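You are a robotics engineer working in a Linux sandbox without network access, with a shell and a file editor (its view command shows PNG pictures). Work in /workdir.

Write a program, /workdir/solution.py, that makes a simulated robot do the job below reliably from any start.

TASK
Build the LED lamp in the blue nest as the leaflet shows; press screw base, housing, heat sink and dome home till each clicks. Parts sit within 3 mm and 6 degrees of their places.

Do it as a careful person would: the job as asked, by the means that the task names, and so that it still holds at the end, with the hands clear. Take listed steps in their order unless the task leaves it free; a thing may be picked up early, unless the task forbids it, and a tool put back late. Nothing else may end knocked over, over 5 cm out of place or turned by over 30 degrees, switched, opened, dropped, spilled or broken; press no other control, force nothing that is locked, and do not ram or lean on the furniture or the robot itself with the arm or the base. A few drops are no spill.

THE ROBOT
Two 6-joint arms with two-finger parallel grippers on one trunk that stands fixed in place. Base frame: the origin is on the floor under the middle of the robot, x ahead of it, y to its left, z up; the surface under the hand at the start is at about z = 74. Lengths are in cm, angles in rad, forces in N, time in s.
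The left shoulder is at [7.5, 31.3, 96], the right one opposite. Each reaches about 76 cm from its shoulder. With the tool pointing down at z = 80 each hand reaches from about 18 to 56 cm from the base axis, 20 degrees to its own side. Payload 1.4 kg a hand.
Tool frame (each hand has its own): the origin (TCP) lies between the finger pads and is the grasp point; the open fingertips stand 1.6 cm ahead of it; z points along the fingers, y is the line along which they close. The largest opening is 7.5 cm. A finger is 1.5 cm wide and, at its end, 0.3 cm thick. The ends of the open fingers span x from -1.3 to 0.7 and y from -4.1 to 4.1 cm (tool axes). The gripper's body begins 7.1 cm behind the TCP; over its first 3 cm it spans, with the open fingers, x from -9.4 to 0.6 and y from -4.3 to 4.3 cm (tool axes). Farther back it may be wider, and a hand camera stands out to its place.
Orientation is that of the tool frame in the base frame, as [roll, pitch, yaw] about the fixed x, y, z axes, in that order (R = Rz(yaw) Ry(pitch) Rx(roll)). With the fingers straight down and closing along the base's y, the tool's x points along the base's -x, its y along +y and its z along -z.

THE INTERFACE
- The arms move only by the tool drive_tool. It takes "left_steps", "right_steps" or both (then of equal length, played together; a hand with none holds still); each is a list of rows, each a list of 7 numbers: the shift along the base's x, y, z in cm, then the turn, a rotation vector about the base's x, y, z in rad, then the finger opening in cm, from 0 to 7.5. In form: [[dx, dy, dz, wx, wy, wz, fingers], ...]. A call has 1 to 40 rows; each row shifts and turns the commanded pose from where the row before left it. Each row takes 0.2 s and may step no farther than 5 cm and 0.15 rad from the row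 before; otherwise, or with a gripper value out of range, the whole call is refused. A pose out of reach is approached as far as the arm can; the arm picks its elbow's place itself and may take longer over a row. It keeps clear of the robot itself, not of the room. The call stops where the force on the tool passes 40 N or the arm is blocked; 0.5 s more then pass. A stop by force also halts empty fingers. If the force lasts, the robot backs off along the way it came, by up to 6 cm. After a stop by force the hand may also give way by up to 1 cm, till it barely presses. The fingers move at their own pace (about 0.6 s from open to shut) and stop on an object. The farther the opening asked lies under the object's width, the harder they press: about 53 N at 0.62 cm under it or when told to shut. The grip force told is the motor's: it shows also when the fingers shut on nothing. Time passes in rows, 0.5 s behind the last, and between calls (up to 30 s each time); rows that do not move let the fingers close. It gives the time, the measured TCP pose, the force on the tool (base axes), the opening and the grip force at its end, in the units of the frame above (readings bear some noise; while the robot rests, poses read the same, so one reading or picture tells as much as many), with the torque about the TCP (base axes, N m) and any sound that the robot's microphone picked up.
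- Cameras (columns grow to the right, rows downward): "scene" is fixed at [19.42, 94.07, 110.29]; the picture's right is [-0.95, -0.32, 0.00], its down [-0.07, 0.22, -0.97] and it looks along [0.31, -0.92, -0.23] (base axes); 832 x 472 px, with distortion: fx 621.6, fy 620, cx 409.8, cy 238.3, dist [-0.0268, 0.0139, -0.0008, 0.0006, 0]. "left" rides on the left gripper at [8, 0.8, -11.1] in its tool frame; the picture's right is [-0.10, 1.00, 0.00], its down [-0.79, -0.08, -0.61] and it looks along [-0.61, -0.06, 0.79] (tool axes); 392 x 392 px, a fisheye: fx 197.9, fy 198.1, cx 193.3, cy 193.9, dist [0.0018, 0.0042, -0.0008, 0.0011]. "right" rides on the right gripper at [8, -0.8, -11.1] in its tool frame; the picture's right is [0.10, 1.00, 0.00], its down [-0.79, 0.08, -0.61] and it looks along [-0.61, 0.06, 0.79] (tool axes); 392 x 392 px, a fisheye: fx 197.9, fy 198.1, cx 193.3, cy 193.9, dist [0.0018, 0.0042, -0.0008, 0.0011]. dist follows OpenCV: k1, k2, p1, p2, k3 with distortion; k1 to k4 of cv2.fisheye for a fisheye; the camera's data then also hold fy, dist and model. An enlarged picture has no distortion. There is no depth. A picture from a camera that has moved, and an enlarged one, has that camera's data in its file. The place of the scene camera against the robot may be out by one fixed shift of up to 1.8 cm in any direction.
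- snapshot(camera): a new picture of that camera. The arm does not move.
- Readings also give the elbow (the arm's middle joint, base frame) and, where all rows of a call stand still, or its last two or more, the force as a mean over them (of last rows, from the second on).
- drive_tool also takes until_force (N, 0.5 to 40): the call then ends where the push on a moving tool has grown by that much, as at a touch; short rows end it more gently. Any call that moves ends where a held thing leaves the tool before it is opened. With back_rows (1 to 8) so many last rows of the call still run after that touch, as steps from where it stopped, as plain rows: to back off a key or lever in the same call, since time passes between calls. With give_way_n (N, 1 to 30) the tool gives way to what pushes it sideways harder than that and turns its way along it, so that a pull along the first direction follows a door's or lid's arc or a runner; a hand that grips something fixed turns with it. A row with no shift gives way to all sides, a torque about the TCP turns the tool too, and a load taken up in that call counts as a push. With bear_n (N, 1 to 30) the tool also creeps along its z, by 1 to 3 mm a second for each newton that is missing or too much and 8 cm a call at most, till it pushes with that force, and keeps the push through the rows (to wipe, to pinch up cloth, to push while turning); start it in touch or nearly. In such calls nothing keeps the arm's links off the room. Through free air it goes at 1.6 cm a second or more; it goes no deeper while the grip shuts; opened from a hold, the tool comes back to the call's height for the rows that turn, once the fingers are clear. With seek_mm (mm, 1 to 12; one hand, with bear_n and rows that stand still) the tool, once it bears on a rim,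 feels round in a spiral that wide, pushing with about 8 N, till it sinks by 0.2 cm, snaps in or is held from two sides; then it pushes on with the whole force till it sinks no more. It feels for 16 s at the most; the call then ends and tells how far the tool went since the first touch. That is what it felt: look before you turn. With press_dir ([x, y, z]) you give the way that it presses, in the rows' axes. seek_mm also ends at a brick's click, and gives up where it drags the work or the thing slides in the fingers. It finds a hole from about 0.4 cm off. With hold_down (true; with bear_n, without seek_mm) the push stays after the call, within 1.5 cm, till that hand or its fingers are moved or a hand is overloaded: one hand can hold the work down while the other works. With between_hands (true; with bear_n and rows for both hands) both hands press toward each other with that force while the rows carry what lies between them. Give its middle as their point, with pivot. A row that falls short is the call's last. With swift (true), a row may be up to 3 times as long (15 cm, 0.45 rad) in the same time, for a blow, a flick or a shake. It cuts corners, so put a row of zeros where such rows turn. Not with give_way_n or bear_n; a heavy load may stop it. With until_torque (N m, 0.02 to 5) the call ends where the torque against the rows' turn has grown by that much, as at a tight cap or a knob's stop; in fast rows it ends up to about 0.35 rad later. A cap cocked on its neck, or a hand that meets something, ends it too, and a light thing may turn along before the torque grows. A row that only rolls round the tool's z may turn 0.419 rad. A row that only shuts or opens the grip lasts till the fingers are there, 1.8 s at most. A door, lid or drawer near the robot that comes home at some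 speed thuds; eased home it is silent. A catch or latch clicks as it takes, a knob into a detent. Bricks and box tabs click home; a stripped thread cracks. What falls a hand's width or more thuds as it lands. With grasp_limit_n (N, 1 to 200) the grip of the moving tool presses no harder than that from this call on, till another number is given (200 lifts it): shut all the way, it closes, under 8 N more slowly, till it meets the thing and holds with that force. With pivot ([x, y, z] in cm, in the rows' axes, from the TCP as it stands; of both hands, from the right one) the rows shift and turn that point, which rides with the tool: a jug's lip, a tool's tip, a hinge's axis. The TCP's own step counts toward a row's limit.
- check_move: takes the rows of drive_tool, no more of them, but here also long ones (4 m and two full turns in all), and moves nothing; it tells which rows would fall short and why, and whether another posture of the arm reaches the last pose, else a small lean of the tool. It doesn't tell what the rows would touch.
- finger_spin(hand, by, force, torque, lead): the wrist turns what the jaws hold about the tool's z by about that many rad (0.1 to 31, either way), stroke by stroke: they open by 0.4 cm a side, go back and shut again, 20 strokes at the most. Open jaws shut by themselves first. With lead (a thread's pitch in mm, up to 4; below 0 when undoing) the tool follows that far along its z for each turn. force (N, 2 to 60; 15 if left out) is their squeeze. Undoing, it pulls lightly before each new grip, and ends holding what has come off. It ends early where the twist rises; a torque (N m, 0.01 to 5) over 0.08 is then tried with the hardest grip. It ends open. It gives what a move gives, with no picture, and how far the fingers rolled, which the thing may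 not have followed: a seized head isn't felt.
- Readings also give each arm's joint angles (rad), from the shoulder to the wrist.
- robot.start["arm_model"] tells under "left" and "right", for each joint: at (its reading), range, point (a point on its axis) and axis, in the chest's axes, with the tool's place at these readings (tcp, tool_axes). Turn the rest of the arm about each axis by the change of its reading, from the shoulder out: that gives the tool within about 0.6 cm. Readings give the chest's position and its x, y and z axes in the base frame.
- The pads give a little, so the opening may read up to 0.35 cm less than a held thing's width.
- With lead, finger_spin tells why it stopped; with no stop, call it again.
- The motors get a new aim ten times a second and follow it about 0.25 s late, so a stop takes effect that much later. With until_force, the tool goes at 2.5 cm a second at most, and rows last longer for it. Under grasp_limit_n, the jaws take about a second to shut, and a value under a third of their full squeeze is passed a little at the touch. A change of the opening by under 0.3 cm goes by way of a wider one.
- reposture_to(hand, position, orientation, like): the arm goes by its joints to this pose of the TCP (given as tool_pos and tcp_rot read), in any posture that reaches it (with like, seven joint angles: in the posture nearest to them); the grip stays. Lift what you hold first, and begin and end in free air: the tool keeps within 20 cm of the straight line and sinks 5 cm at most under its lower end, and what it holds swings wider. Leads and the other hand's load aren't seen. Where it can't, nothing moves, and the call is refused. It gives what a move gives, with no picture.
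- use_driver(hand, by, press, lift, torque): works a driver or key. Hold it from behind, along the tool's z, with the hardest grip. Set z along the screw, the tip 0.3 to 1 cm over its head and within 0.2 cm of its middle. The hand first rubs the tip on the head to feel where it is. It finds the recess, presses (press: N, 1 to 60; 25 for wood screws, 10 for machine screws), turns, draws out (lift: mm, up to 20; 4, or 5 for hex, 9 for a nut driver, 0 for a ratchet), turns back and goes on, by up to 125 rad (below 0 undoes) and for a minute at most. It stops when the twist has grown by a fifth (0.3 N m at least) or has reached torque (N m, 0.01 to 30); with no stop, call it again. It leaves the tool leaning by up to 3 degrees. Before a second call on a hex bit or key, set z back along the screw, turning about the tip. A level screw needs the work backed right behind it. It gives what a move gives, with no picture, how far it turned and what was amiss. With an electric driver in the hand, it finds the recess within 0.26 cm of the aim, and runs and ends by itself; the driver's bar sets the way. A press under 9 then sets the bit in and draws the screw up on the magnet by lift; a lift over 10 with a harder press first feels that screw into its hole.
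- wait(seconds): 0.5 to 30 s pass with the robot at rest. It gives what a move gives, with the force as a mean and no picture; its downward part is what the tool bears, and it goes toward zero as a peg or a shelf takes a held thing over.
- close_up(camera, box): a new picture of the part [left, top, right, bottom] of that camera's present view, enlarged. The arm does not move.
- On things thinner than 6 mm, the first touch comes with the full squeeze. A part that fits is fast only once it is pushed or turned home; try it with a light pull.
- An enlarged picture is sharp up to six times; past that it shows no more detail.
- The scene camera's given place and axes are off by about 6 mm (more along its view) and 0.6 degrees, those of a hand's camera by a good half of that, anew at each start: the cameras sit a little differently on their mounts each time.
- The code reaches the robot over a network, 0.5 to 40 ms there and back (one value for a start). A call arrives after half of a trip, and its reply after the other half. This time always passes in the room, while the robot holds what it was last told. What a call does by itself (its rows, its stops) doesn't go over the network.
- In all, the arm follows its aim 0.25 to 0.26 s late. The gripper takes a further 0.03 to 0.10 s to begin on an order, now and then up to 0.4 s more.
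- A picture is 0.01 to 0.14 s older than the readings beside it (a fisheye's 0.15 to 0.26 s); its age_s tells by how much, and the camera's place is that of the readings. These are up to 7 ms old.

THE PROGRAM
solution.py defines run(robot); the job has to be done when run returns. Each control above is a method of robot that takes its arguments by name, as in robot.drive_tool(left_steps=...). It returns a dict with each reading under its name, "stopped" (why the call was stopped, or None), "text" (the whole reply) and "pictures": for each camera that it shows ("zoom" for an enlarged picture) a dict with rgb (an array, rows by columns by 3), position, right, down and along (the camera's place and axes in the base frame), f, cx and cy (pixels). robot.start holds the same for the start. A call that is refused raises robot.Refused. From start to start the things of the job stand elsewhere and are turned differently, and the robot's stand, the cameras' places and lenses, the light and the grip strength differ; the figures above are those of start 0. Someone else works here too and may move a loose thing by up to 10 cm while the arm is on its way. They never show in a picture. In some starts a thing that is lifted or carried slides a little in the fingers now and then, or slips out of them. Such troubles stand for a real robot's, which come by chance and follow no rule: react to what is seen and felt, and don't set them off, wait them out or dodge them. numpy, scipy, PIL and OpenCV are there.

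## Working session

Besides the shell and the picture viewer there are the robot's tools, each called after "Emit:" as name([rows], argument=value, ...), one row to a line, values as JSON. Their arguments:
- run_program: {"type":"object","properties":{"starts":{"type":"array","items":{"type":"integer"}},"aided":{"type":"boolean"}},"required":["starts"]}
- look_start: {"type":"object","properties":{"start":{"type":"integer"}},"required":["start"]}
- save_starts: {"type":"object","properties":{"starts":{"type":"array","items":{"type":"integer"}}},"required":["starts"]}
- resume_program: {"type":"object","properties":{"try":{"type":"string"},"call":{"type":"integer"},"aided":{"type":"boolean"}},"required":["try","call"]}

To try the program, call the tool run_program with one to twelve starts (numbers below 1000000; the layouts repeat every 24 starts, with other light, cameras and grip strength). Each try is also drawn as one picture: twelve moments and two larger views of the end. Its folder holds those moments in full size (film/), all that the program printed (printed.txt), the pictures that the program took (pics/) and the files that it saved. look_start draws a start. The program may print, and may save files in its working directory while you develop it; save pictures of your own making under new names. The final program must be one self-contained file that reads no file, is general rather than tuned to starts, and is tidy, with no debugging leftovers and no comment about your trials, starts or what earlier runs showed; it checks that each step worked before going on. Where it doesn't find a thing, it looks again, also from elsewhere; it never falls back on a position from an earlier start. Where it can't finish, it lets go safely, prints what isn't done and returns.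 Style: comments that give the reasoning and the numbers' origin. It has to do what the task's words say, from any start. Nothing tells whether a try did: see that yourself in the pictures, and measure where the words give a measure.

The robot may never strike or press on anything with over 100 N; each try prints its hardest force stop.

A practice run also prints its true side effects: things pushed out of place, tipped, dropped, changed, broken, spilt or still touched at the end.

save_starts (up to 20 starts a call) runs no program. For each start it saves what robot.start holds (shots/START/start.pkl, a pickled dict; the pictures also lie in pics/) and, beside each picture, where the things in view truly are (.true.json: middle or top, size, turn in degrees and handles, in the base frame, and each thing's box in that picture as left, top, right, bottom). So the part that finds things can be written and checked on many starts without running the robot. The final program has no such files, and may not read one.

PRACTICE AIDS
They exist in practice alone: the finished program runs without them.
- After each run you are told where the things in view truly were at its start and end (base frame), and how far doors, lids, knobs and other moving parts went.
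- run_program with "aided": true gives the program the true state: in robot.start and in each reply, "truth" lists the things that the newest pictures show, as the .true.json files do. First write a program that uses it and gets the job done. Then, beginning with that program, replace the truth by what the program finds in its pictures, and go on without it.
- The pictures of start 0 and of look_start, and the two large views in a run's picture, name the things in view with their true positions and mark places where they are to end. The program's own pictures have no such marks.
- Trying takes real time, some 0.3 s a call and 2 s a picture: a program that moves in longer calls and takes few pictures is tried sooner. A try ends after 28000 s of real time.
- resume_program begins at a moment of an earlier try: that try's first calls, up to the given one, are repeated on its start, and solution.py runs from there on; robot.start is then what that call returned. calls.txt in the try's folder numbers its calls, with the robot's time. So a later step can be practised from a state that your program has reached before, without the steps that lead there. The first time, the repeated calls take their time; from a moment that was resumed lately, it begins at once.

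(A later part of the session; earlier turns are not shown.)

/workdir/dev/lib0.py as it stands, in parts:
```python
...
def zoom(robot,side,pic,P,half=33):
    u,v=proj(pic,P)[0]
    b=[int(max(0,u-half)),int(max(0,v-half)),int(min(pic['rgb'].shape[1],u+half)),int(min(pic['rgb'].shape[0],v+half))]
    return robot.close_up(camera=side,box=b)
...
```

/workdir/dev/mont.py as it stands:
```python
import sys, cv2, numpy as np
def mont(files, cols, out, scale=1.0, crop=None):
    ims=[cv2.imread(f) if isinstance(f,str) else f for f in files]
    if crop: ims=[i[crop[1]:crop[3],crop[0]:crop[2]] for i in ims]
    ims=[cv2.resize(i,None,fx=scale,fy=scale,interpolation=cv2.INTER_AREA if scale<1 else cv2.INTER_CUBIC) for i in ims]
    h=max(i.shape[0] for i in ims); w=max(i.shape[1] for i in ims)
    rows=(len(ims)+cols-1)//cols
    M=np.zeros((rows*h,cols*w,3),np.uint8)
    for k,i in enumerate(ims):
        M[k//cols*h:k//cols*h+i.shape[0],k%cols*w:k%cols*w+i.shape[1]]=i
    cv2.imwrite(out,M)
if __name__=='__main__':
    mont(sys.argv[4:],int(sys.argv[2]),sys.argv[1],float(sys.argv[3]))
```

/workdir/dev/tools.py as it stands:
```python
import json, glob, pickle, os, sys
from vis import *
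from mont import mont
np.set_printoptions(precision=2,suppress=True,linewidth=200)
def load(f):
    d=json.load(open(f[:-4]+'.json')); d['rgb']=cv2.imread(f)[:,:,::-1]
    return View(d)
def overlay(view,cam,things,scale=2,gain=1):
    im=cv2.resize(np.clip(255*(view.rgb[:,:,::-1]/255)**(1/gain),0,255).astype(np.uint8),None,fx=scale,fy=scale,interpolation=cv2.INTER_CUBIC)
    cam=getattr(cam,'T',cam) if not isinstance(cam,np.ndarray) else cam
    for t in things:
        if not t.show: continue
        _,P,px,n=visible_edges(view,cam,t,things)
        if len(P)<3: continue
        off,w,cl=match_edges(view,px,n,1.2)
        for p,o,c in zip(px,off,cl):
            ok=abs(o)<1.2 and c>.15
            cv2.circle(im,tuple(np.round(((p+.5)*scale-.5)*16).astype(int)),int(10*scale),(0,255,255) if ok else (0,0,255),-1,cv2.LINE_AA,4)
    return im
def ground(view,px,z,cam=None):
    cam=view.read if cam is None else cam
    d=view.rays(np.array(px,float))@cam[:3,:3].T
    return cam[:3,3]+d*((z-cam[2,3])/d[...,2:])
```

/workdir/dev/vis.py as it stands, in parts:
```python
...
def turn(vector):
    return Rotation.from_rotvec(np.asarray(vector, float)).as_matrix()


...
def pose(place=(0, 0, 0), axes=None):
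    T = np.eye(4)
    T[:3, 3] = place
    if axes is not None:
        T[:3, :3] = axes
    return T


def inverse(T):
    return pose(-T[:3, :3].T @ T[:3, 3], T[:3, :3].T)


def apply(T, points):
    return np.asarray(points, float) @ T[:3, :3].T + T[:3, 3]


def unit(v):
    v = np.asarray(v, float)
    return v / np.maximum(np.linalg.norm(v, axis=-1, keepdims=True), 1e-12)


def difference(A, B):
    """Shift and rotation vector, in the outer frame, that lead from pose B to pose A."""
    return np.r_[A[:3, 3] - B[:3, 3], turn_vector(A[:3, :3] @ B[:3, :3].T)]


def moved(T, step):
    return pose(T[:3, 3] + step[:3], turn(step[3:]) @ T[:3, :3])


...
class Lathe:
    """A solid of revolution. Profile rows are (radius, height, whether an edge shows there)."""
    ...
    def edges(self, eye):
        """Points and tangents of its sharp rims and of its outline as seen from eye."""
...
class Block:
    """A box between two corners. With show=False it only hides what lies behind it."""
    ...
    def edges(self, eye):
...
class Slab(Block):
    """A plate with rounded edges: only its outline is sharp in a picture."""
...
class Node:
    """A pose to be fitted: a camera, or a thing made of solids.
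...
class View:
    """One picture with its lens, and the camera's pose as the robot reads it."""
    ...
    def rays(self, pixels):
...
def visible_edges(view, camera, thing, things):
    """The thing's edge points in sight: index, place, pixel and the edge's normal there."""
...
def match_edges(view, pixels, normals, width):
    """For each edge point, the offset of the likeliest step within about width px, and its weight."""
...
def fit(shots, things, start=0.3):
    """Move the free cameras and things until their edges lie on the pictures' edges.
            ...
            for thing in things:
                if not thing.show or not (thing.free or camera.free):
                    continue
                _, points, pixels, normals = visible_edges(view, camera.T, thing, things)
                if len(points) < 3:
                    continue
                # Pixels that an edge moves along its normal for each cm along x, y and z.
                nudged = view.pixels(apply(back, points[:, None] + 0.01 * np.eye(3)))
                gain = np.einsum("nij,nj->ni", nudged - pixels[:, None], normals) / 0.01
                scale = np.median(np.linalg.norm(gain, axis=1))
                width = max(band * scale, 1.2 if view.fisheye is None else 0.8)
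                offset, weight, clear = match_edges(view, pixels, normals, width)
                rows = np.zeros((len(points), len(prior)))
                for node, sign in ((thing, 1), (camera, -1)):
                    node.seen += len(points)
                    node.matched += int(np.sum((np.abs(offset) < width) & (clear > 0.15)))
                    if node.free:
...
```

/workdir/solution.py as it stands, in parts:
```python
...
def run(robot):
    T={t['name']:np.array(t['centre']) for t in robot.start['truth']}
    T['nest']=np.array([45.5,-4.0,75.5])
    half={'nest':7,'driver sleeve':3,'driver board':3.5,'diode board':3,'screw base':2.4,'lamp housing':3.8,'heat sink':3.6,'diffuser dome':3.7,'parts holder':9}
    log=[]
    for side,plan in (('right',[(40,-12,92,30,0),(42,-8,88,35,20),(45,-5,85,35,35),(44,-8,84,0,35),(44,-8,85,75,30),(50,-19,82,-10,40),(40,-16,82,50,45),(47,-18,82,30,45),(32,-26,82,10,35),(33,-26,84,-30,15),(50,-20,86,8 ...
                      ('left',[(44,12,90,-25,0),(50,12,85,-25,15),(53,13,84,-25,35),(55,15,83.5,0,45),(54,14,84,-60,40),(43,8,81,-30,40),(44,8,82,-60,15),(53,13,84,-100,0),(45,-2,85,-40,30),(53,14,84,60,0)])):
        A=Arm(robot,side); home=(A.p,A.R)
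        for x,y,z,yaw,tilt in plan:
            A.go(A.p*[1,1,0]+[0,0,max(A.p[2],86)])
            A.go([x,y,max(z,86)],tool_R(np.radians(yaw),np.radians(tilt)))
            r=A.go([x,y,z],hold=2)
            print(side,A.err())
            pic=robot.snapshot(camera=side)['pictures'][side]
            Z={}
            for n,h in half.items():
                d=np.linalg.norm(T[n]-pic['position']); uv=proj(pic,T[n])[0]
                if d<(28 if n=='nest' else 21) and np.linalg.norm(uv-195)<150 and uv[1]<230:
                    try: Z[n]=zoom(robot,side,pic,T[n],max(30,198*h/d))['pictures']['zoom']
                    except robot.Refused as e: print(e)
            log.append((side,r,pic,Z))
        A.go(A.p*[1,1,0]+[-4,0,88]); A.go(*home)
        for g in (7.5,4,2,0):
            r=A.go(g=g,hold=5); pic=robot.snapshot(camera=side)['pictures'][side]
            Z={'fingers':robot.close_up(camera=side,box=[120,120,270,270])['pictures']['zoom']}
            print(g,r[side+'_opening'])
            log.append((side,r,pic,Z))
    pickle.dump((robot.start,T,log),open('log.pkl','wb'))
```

View /tmp/m.png

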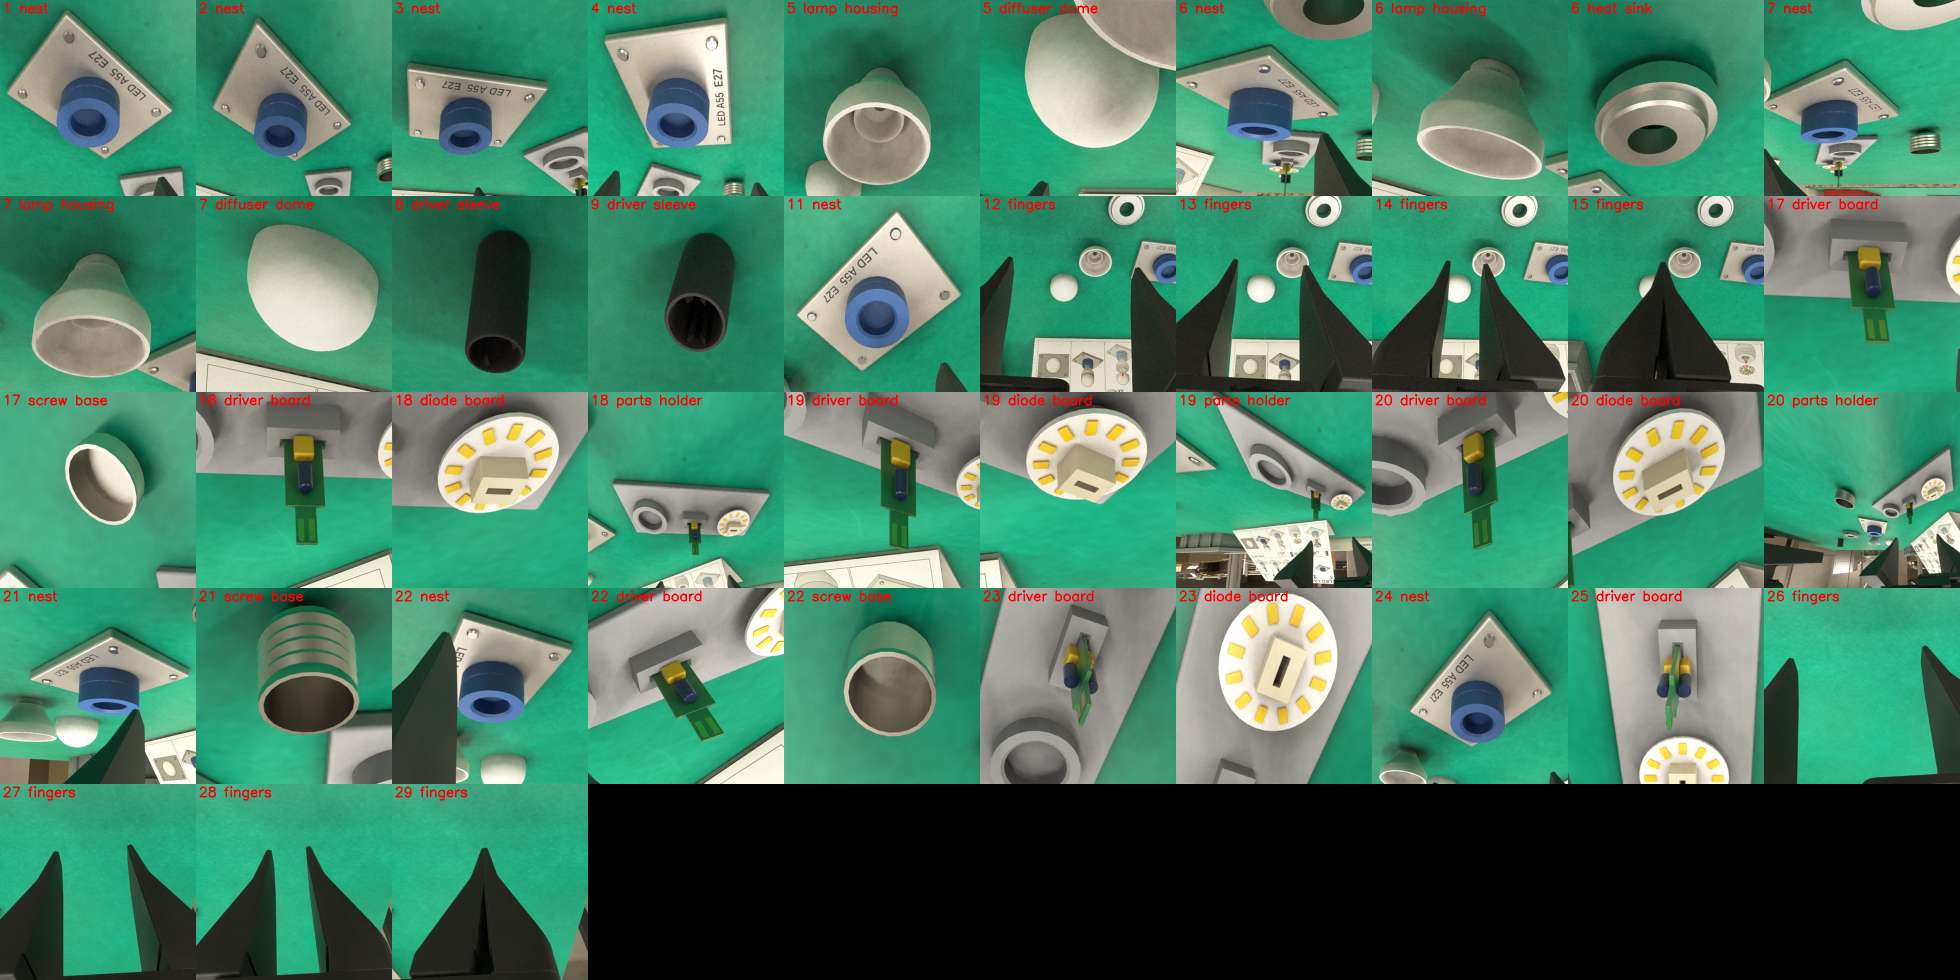

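View /tmp/m2.png

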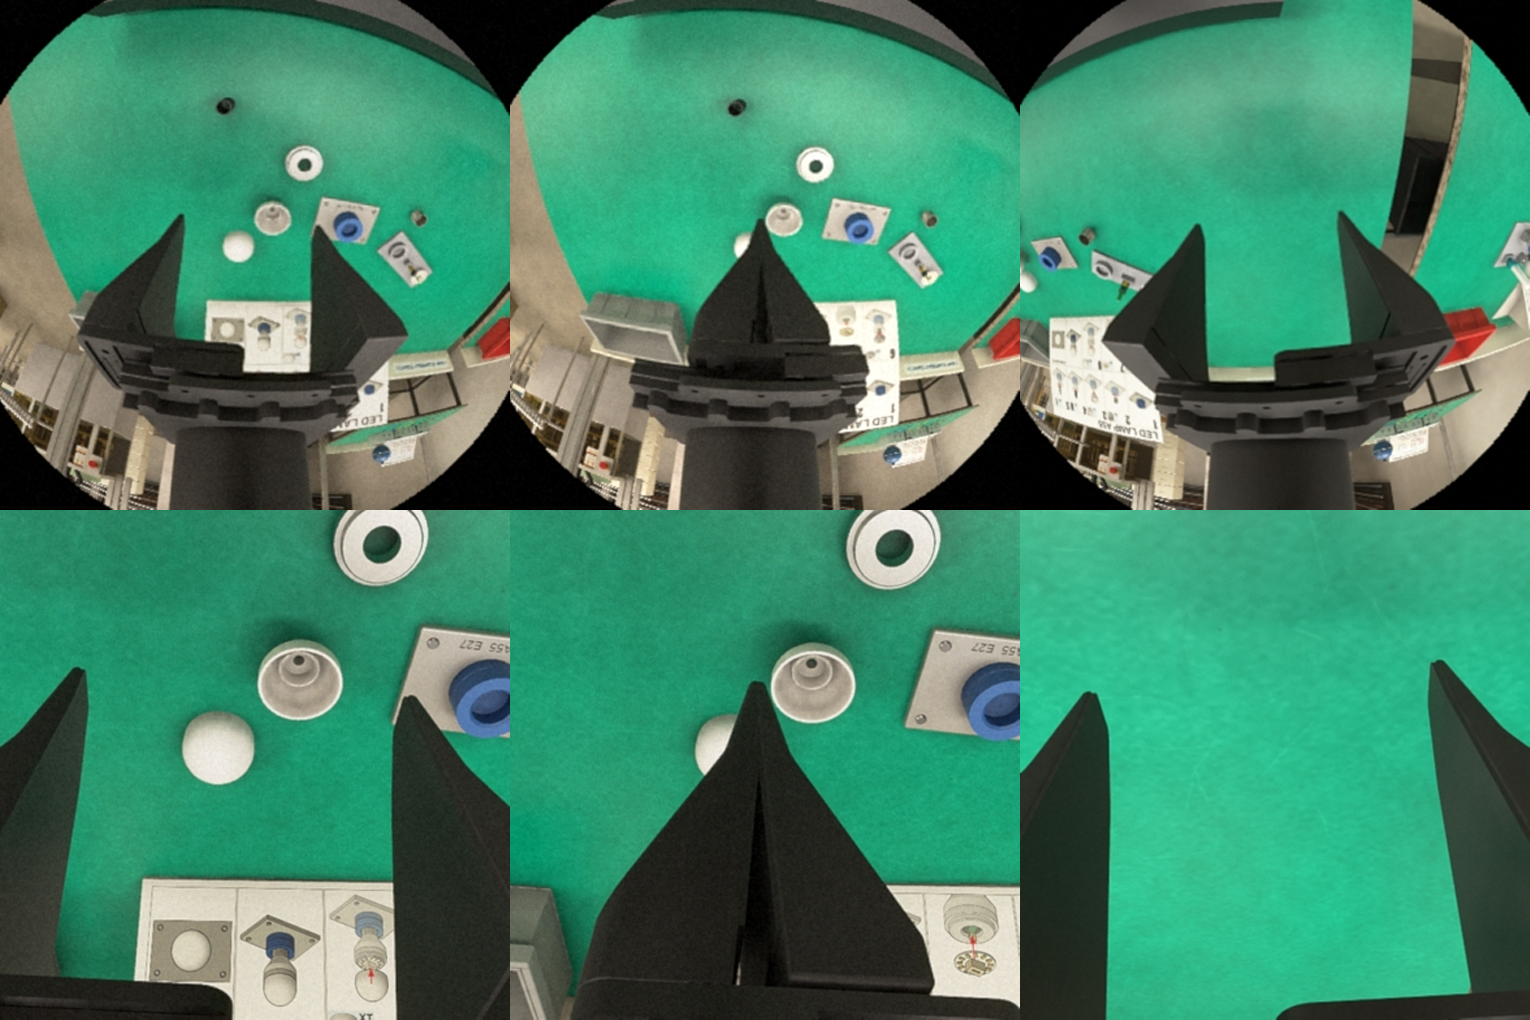

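```bash
cd /workdir/dev; cat >> vis.py <<'EOF'


def edge_field(view, shrink):
    """How clearly an edge runs through each pixel of the shrunk picture, as a vector at twice
    the edge normal's angle, so that light-to-dark and dark-to-light count alike."""
    small = cv2.resize(view.rgb, None, fx=1 / shrink, fy=1 / shrink, interpolation=cv2.INTER_AREA)
    gx, gy = (cv2.Sobel(small, cv2.CV_32F, *order, ksize=3) / 4 for order in ((1, 0), (0, 1)))
    field = np.dstack([(gx * gx - gy * gy).sum(axis=2), 2 * (gx * gy).sum(axis=2)])
    strength = np.maximum(np.sqrt(np.linalg.norm(field, axis=2, keepdims=True)) - 6, 0)
    return cv2.GaussianBlur((unit(field) * strength / (strength + 30)).astype(np.float32), (0, 0), 1.0)


def search(view, camera, guesses, others=(), reach=2.0, grain=0.12):
    """Slide each guessed thing up to reach cm across the picture, in steps of grain cm.

    Gives the best match as (score from 0 to 1, pose).
    """
    eye, back = camera[:3, 3], inverse(camera)
    middle = guesses[0].T[:3, 3]
    scale = view.focal[0] / np.linalg.norm(middle - eye)
    shrink = max(1.0, grain * scale)
    n = int(reach * scale / shrink) + 1
    field = np.pad(edge_field(view, shrink), ((n, n + 1), (n, n + 1), (0, 0)))
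    best = (0.0, guesses[0].T)
    for thing in guesses:
        _, points, pixels, normals = visible_edges(view, camera, thing, [thing, *others])
        if len(points) < 10:
            continue
        doubled = np.c_[normals[:, 0] ** 2 - normals[:, 1] ** 2, 2 * normals[:, 0] * normals[:, 1]]
        cells = np.round((pixels + 0.5) / shrink - 0.5).astype(int)
        score = sum(field[v:v + 2 * n + 1, u:u + 2 * n + 1] @ d
                    for (u, v), d in zip(cells, doubled.astype(np.float32))) / len(points)
        row, column = np.unravel_index(score.argmax(), score.shape)
        if score[row, column] > best[0]:
            centre = apply(back, points.mean(axis=0))
            ray = view.rays(view.pixels(centre) + shrink * np.array([column - n, row - n]))
            shift = camera[:3, :3] @ (ray * np.linalg.norm(centre) - centre)
            best = (float(score[row, column]), pose(shift) @ thing.T)
    return best
EOF
cat > models.py <<'EOF'
from vis import *
from types import SimpleNamespace as NS
P0={
'nest':dict(a=5.5,b=4.5,h=.8,rr=.2,sx=4.5,sy=3.5,sr=.38,sh=.12,sr2=.25,sh2=.25,R=2.4,H=3.4,rc=1.55,ri=1.36,hc=.25),
'screw base':dict(R=1.3,ri=1.18,H=2.6,hb=.6,hf=.6),
'lamp housing':dict(R=2.7,ri=2.52,H=4.2,z1=3.2,r2=1.7,z2=1.6,r3=1.45,z3=.7,rn=1.12,z4=.1,ro=1.3,rs=1.12,zs=2.0),
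'heat sink':dict(R=2.7,H=2.0,rh=1.11,rt=2.27,ru=2.38,zc=1.88,z2=1.4,z1=.5,rl=2.45,z0=.1),
'driver sleeve':dict(R=1.04,ri=.93,H=4.4),
'diffuser dome':dict(R=2.75,H=3.8,z1=1.05),
'driver board':dict(w=.75,t=.08,hb=4.4,wt=.42,H=5.8,ya=.35,yb=.55,y0=1.4,y1=2.3,cr=.25,cy=.35,c0=2.7,c1=3.8),
'diode board':dict(R=2.05,t=.16,a=.85,b=.55,H=1.0,sa=.5,sb=.13),
'parts holder':dict(a=8.5,b=3.2,h=.8,rr=.2,x=5.2,R=2.0,H=2.0,rc=1.6,ri=1.4,hc=.2,ba=1.3,bb=.65,bh=2.0),
}
def build(n,p):
    p=NS(**p)
    if n=='nest':
        return [Slab((-p.a,-p.b,0),(p.a,p.b,p.h),p.rr),Lathe([(p.R,p.h,1),(p.R,p.H,1),(p.rc,p.H,1),(p.ri,p.H-p.hc,1),(p.ri,2,0),(0,2,0)])]+[
          Lathe([(p.sr,p.h,1),(p.sr,p.h+p.sh,0),(p.sr2,p.h+p.sh2,1),(0,p.h+p.sh2,0)],(i*p.sx,j*p.sy,0),False,12) for i in(-1,1) for j in(-1,1)]
    if n=='screw base': return [Lathe([(0,p.hb-.05,0),(p.R,p.hb-.05,0),(p.R,p.H,1),(p.ri,p.H,1),(p.ri,p.hf,0),(0,p.hf,0)])]
    if n=='lamp housing': return [Lathe([(0,p.z4,0),(p.rn,p.z4,1),(p.rn,p.z3,0),(p.r3,p.z3,1),(p.r2,p.z2,0),(p.R,p.z1,1),(p.R,p.H,1),(p.ri,p.H,1),(p.ri,p.z1,0),(p.ro,1.2,0),(p.ro,p.zs,1),(p.rs,p.zs,1),(p.rs,1,0),(0,1,0)])]
    if n=='heat sink': return [Lathe([(p.rh,0,1),(p.rl,p.z0,1),(p.rl,p.z1,0),(p.R,p.z1,1),(p.R,p.z2,1),(p.ru,p.z2,1),(p.ru,p.zc,1),(p.rt,p.H,1),(p.rh,p.H,1),(p.rh,0,0)])]
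    if n=='driver sleeve': return [Lathe([(p.ri,0,0),(p.R,0,1),(p.R,p.H,1),(p.ri,p.H,1),(p.ri,0,0)])]
    if n=='diffuser dome': return [Lathe([(0,0,0),(p.R,0,1)]+[(p.R*np.cos(a),p.z1+(p.H-p.z1)*np.sin(a),0) for a in np.linspace(0,np.pi/2,25)])]
    if n=='driver board': return [Block((-p.w,-p.t,0),(p.w,p.t,p.hb)),Block((-p.wt,-p.t,p.hb),(p.wt,p.t,p.H)),Block((-p.ya,-p.yb,p.y0),(p.ya,p.yb,p.y1))]+[Lathe([(0,p.c0,0),(p.cr,p.c0,1),(p.cr,p.c1,1),(0,p.c1,0)],(0,s*p.cy,0),count=12) for s in(-1,1)]
    if n=='diode board': return [Lathe([(0,0,0),(p.R,0,1),(p.R,p.t,1),(0,p.t,0)]),Block((-p.a,-p.b,p.t),(p.a,p.b,p.H)),Block((-p.sa,-p.sb,p.H),(p.sa,p.sb,p.H+.001),spacing=.1)]
    if n=='parts holder': return [Slab((-p.a,-p.b,0),(p.a,p.b,p.h),p.rr),Lathe([(p.R,p.h,1),(p.R,p.H,1),(p.rc,p.H,1),(p.ri,p.H-p.hc,1),(p.ri,p.h,0)],(p.x,0,0)),Block((-p.ba,-p.bb,p.h),(p.ba,p.bb,p.bh))]
EOF
cat > cal1.py <<'EOF'
from tools import *
from models import *
from scipy.optimize import least_squares
st,T,log=pickle.load(open('../runs/005_start3/log.pkl','rb'))
TR={t['name']:pose([*t['centre'][:2],t['foot_top_z'][0]],turn([0,0,np.radians(t['yaw'])])) for t in st['truth']}
TR['nest']=pose([46,-4.5,74],turn([0,0,np.radians(-97)]))
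sz=sorted(glob.glob('../runs/004_start3/pics/*zoom.png'))
SC=dict(zip(['driver sleeve','driver board','diode board','screw base','lamp housing','heat sink','diffuser dome','nest'],sz))
SC['parts holder']=sz[7]
def views(n):
    V=[(i,View(Z[n])) for i,(side,r,pic,Z) in enumerate(log) if n in Z]+[('sc',load(SC[n]))]
    if n=='parts holder': V+=[(i,View(Z['driver board'])) for i,(side,r,pic,Z) in enumerate(log) if i in (23,25)]+[('sc',load(sz[1]))]
    ex={'driver sleeve':['003','006'],'heat sink':['009','013'],'lamp housing':['016','019']}.get(n,[])
    return V+[(e,load(f'../runs/003_start3/pics/{e}_zoom.png')) for e in ex]
def extra(n,T):
    if n=='driver board': return [Node(T@pose((0,0,-.8)),build('parts holder',P0['parts holder']),show=False)]
    if n=='parts holder': return [Node(T@pose((0,0,.8)),build('driver board',P0['driver board']),show=False),Node(T@pose((-5.2,0,1.8)),build('diode board',P0['diode board']),show=False)]
    return []
def bundle(n,V,Ts,p,fixed,build=build,extra=extra,widths=(4,3,2,1.5,1.2)):
    keys=[k for k in p if k not in fixed]; p00=dict(p)
    for width in widths:
        S=build(n,p); nk=len(keys); N=nk+6*len(V); H=np.eye(N)*1e-2; g=np.zeros(N)
        H[:nk,:nk]=np.eye(nk)/.1**2; g[:nk]=[(p00[k]-p[k])/.1**2 for k in keys]
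        Sk=[build(n,{**p,k:p[k]+1e-7}) for k in keys]
        for j,(i,v) in enumerate(V):
            b=Node(Ts[j],S); idx,P,px,nr=visible_edges(v,v.read,b,[b]+extra(n,Ts[j]))
            off,w,cl=match_edges(v,px,nr,width); back=inverse(v.read)
            gain=np.einsum('nij,nj->ni',v.pixels(apply(back,P[:,None]+.01*np.eye(3)))-px[:,None],nr)/.01
            J=np.zeros((len(P),N)); J[:,nk+6*j:nk+6*j+6]=np.c_[gain,np.cross(P-Ts[j][:3,3],gain)]
            eye=apply(inverse(Ts[j]),v.read[:3,3])
            for a,s in enumerate(Sk):
                Q=np.vstack([x.edges(eye)[0] for x in s])
                if len(Q)!=sum(len(x.edges(eye)[0]) for x in S): continue
                J[:,a]=np.sum((apply(Ts[j],Q[idx])-P)*gain,1)/1e-7
            J=np.nan_to_num(J); w=w/width**2*4
            H+=J.T@(J*w[:,None]); g+=J.T@(w*off); H[nk+6*j+3:nk+6*j+6,nk+6*j+3:nk+6*j+6]+=np.eye(3)*100
        C=np.linalg.inv(H); d=C@g
        p={**p,**{k:p[k]+d[a] for a,k in enumerate(keys)}}
        Ts=[moved(T,d[nk+6*j:nk+6*j+6]) for j,T in enumerate(Ts)]
    print(n,' '.join(f'{k}={p[k]:.3f}({np.sqrt(C[a,a])*1000:.0f})' for a,k in enumerate(keys)))
    return p,Ts
FIX={'nest':['a'],'screw base':['H','R'],'lamp housing':['R','H'],'heat sink':['R','H'],'driver sleeve':['H'],'diffuser dome':['R'],'driver board':['H','w'],'diode board':['R'],'parts holder':['a']}
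if __name__=='__main__':
  ims=[]
  for n in [k for k in P0 if any(a in k for a in sys.argv[1:])]:
    V=views(n); Ts=[]; p={k:v+1e-4 for k,v in P0[n].items()}
    for i,v in V:
        S=build(n,p); s,T=search(v,v.read,[Node(TR[n],S)],reach=3)
        b=Node(T,S,1,.05); fit([(v,Node(v.read))],[b]+extra(n,T),.2); Ts.append(b.T)
    p,Ts=bundle(n,V,Ts,p,FIX[n],widths=(6,6,4,4,3,3,2,1.5,1.2))
    for (i,v),T in zip(V,Ts):
        d=difference(T,TR[n]); b=Node(T,build(n,p),1,.05); fit([(v,Node(v.read))],[b]+extra(n,T),.02)
        print('  ',i,d[:3],np.degrees(d[3:]),f'{b.quality:.2f}')
        ims.append(overlay(v,v.read,[b]+extra(n,T),1.2)[:470,(260 if i=='sc' else 0):][:,:470])
  mont(ims,4,'/tmp/m.png')
EOF
time python3 cal1.py nest
```

```text
nest b=4.087(3) h=0.944(6) rr=0.392(12) sx=4.418(5) sy=3.308(4) sr=0.292(4) sh=0.120(100) sr2=0.314(3) sh2=0.154(4) R=2.394(2) H=3.498(6) rc=1.540(2) ri=1.349(2) hc=0.214(3)
   1 [-0.41  0.04  0.03] [2.62 0.84 5.68] 0.80
   2 [-0.26 -0.15 -0.09] [2.31 0.73 6.64] 0.84
   3 [-0.5  -0.13 -0.19] [2.07 1.28 6.91] 0.86
   4 [-0.04 -0.22  0.14] [2.27 0.96 3.94] 0.69
   6 [-0.18 -0.24  0.28] [2.06 0.26 6.6 ] 0.87
   7 [-0.26 -0.5   0.27] [1.68 0.06 4.07] 0.81
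   11 [-0.66  0.28  0.24] [2.28 1.36 3.59] 0.72
   21 [-0.8   0.11 -1.11] [2.13 1.2  4.68] 0.84
   22 [-0.75  0.35 -0.07] [1.07 1.43 2.94] 0.69
   24 [-0.52  0.48 -0.17] [1.41 1.21 3.47] 0.77
   sc [-0.31 -1.1  -1.56] [-0.65  0.63  6.44] 0.77
real	0m3.469s
user	0m5.416s
sys	0m0.214s
```

View /tmp/m.png

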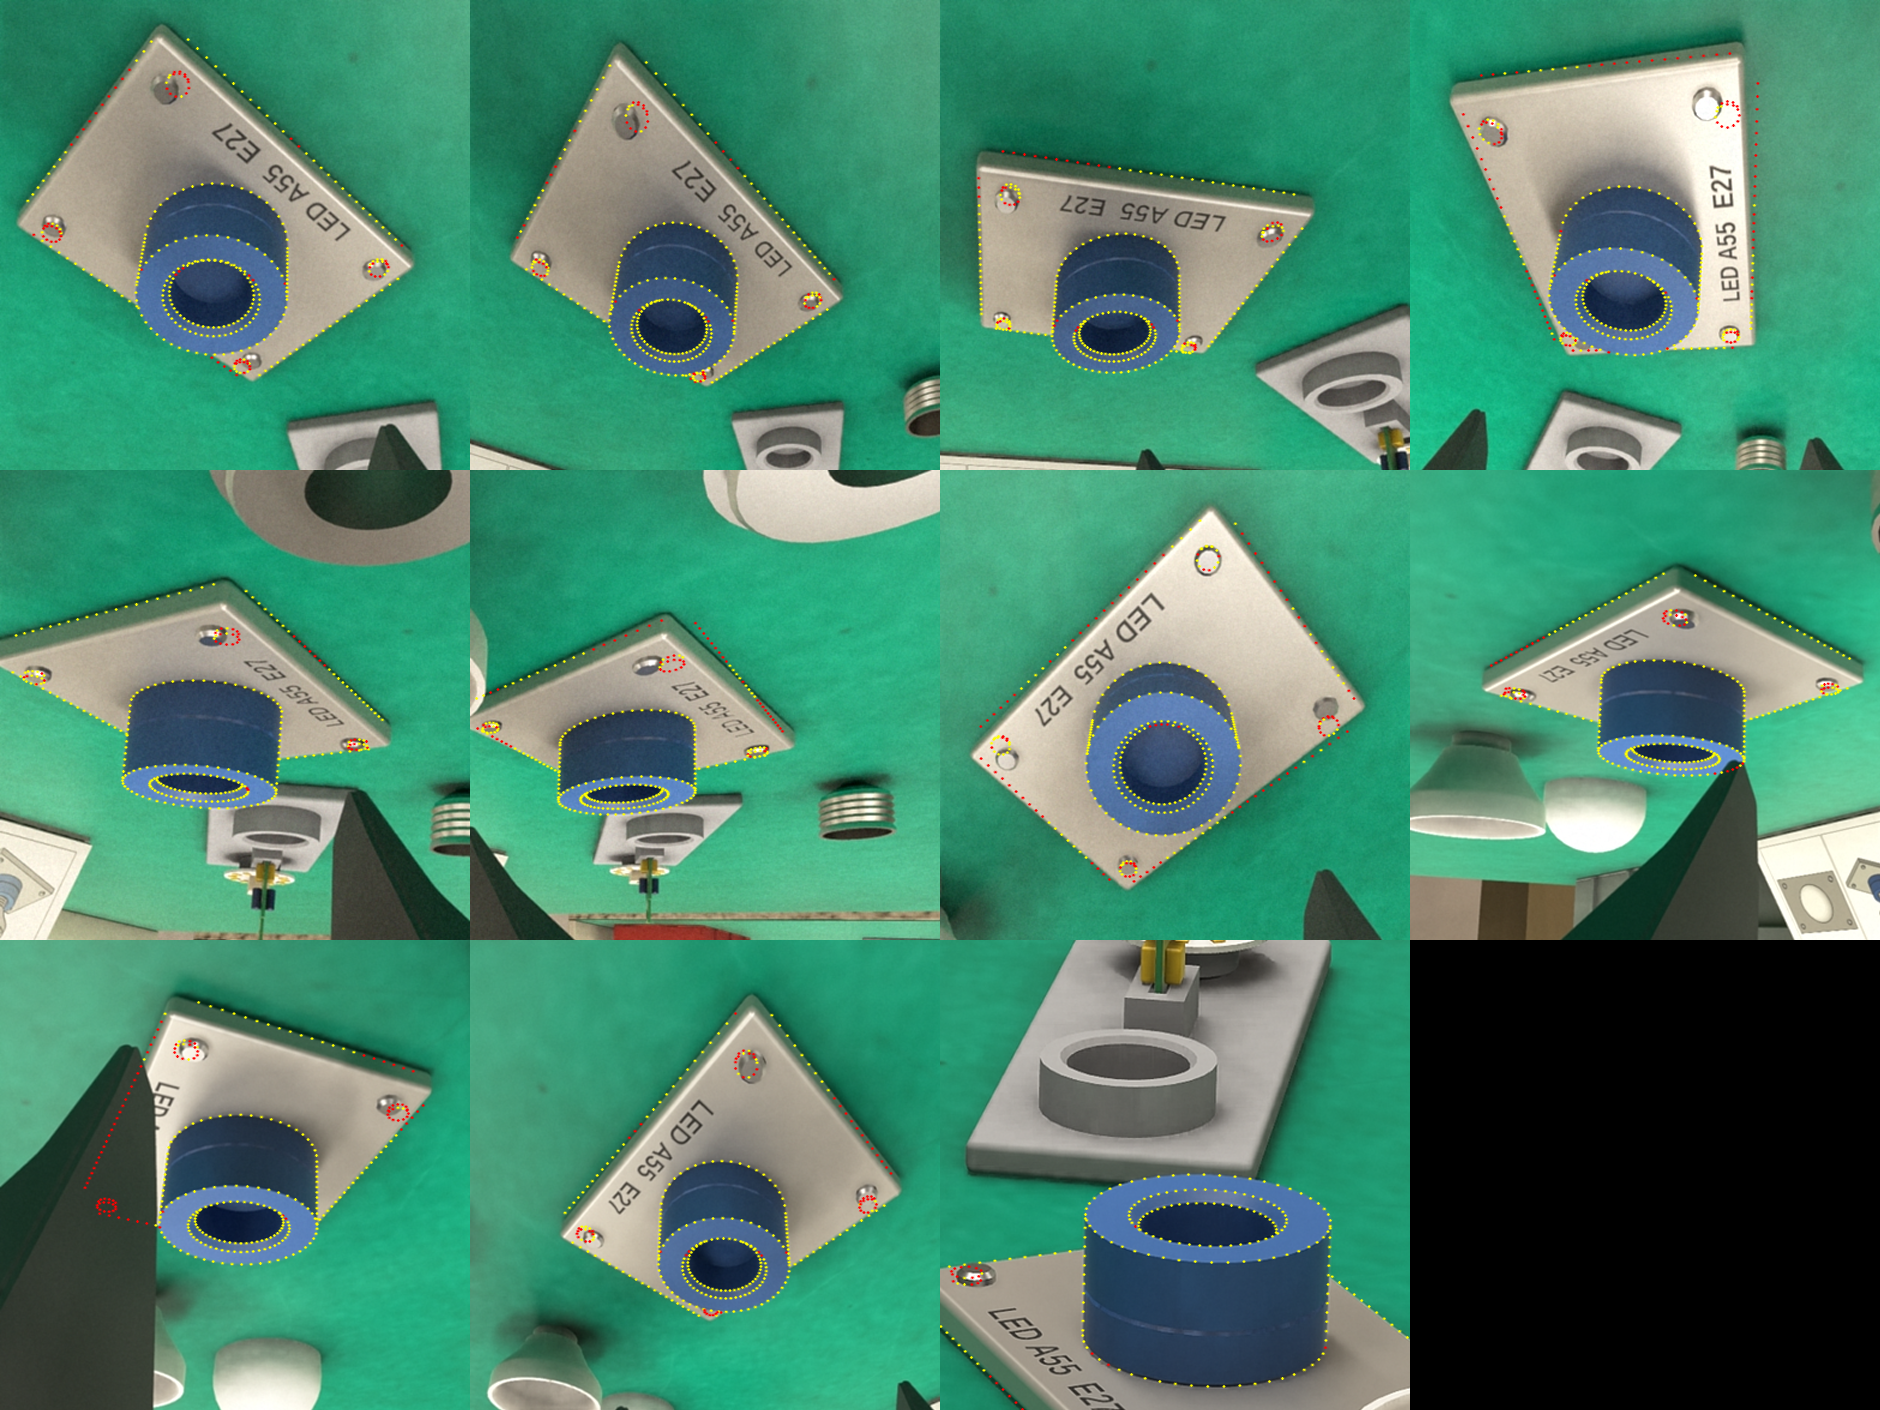

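```bash
cd /workdir/dev; export OMP_NUM_THREADS=1 OPENBLAS_NUM_THREADS=1; sed -i "s/a=5.5,b=4.5,h=.8,rr=.2,sx=4.5,sy=3.5/a=5.5,b=4.0,h=.8,rr=.2,sx=4.5,sy=3.0/" models.py; sed -i "s/np.radians(-97)/np.radians(-89)/; s/pose(\[46,-4.5,74\]/pose([45.6,-4.5,74]/" cal1.py; python3 cal1.py nest; python3 cal1.py screw housing heat sleeve dome; python3 -c "
import cv2; i=cv2.imread('/tmp/m.png'); print(i.shape)
from mont import mont
t=[i[y:y+470,x:x+470] for y in range(0,i.shape[0],470) for x in range(0,1880,470)]
mont([t[k] for k in (0,1,3,4,5,7,9,10,11,13,14,16,20,21)],5,'/tmp/m.png',.8)"
```

```text
nest b=3.960(3) h=0.876(6) rr=0.118(11) sx=4.572(4) sy=3.040(3) sr=0.412(3) sh=0.120(100) sr2=0.296(2) sh2=0.227(3) R=2.415(2) H=3.478(5) rc=1.556(2) ri=1.362(2) hc=0.213(3)
   1 [ 0.02  0.04 -0.02] [ 1.82  1.32 -0.93] 0.93
   2 [ 0.16 -0.15 -0.12] [ 1.62  1.22 -0.39] 0.93
   3 [ 0.02 -0.12 -0.27] [ 1.48  1.57 -0.79] 0.92
   4 [ 0.44 -0.07  0.03] [ 2.45  0.41 -1.19] 0.88
   6 [ 0.37 -0.01  0.22] [ 1.83  0.45 -0.44] 0.97
   7 [ 0.22 -0.33  0.23] [ 1.46  0.34 -0.49] 0.99
   11 [-0.11  0.17 -0.1 ] [ 2.02  0.95 -1.73] 0.95
   21 [-0.22 -0.11 -1.18] [ 2.27  1.   -2.17] 0.96
   22 [-0.27  0.12 -0.2 ] [ 1.22  1.09 -3.03] 0.81
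   24 [-0.07  0.48 -0.19] [ 2.16  0.88 -2.67] 0.90
   sc [ 0.47 -0.32 -1.89] [-0.81  0.45 -0.76] 0.86
screw base ri=1.171(1) hb=0.600(100) hf=0.600(100)
   17 [-0.97  1.1   0.5 ] [ 0.52  1.95 -0.32] 0.97
   21 [-0.59  0.82 -0.34] [2.11 0.94 0.1 ] 0.98
   22 [-0.31  1.1   0.5 ] [1.21 1.26 0.  ] 0.97
   sc [-0.24 -0.   -1.83] [-1.13  0.52 -0.  ] 0.91
lamp housing ri=2.506(1) z1=3.136(3) r2=1.775(19) z2=1.689(33) r3=1.437(5) z3=0.794(6) rn=1.117(4) z4=0.070(5) ro=1.352(2) rs=1.222(2) zs=2.180(5)
   5 [-0.23  0.11 -0.07] [1.67 0.75 0.16] 0.92
   6 [-0.1   0.19 -0.04] [ 1.95  0.48 -0.01] 0.93
   7 [-0.16 -0.03  0.01] [ 1.7   0.31 -0.17] 0.91
   sc [-0.3  -0.65 -1.27] [-0.6   0.55 -0.04] 0.96
   016 [-0.85  0.07  0.36] [2.01 1.7  0.01] 1.00
   019 [-0.46  0.19  0.1 ] [ 2.35  0.81 -0.18] 0.99
heat sink rh=1.100(1) rt=2.243(2) ru=2.357(1) zc=1.875(3) z2=1.402(3) z1=0.502(4) rl=2.333(16) z0=0.110(13)
   6 [-0.13 -0.06  0.22] [1.9  0.41 0.  ] 0.90
   sc [-0.45 -1.23 -0.97] [-0.66  0.56  0.01] 0.96
   009 [-0.44  0.37  0.47] [ 0.26  1.39 -0.07] 0.87
   013 [-0.62  0.37  0.39] [ 2.62  1.03 -0.29] 0.89
driver sleeve R=1.036(2) ri=0.920(2)
   8 [-0.12  0.36 -0.28] [ 1.45  2.04 -0.29] 0.83
   9 [-0.26  0.53 -0.47] [2.93 1.84 2.09] 0.79
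   sc [-0.08 -0.26 -1.38] [-2.53  1.29 -0.14] 0.79
   003 [-0.3   0.27 -1.21] [ 0.57  0.35 -0.02] 1.00
   006 [-0.24  0.59 -0.5 ] [ 2.07  1.7  -0.37] 0.78
diffuser dome H=3.738(12) z1=1.020(20)
   5 [-0.08  0.16 -0.31] [ 1.78 -0.87  0.1 ] 0.80
   7 [ 0.04  0.12 -0.16] [ 2.09 -1.46 -0.06] 1.00
   sc [-0.01 -0.27 -1.42] [ 0.84 -0.43 -0.02] 1.00
(2820, 1880, 3)
```

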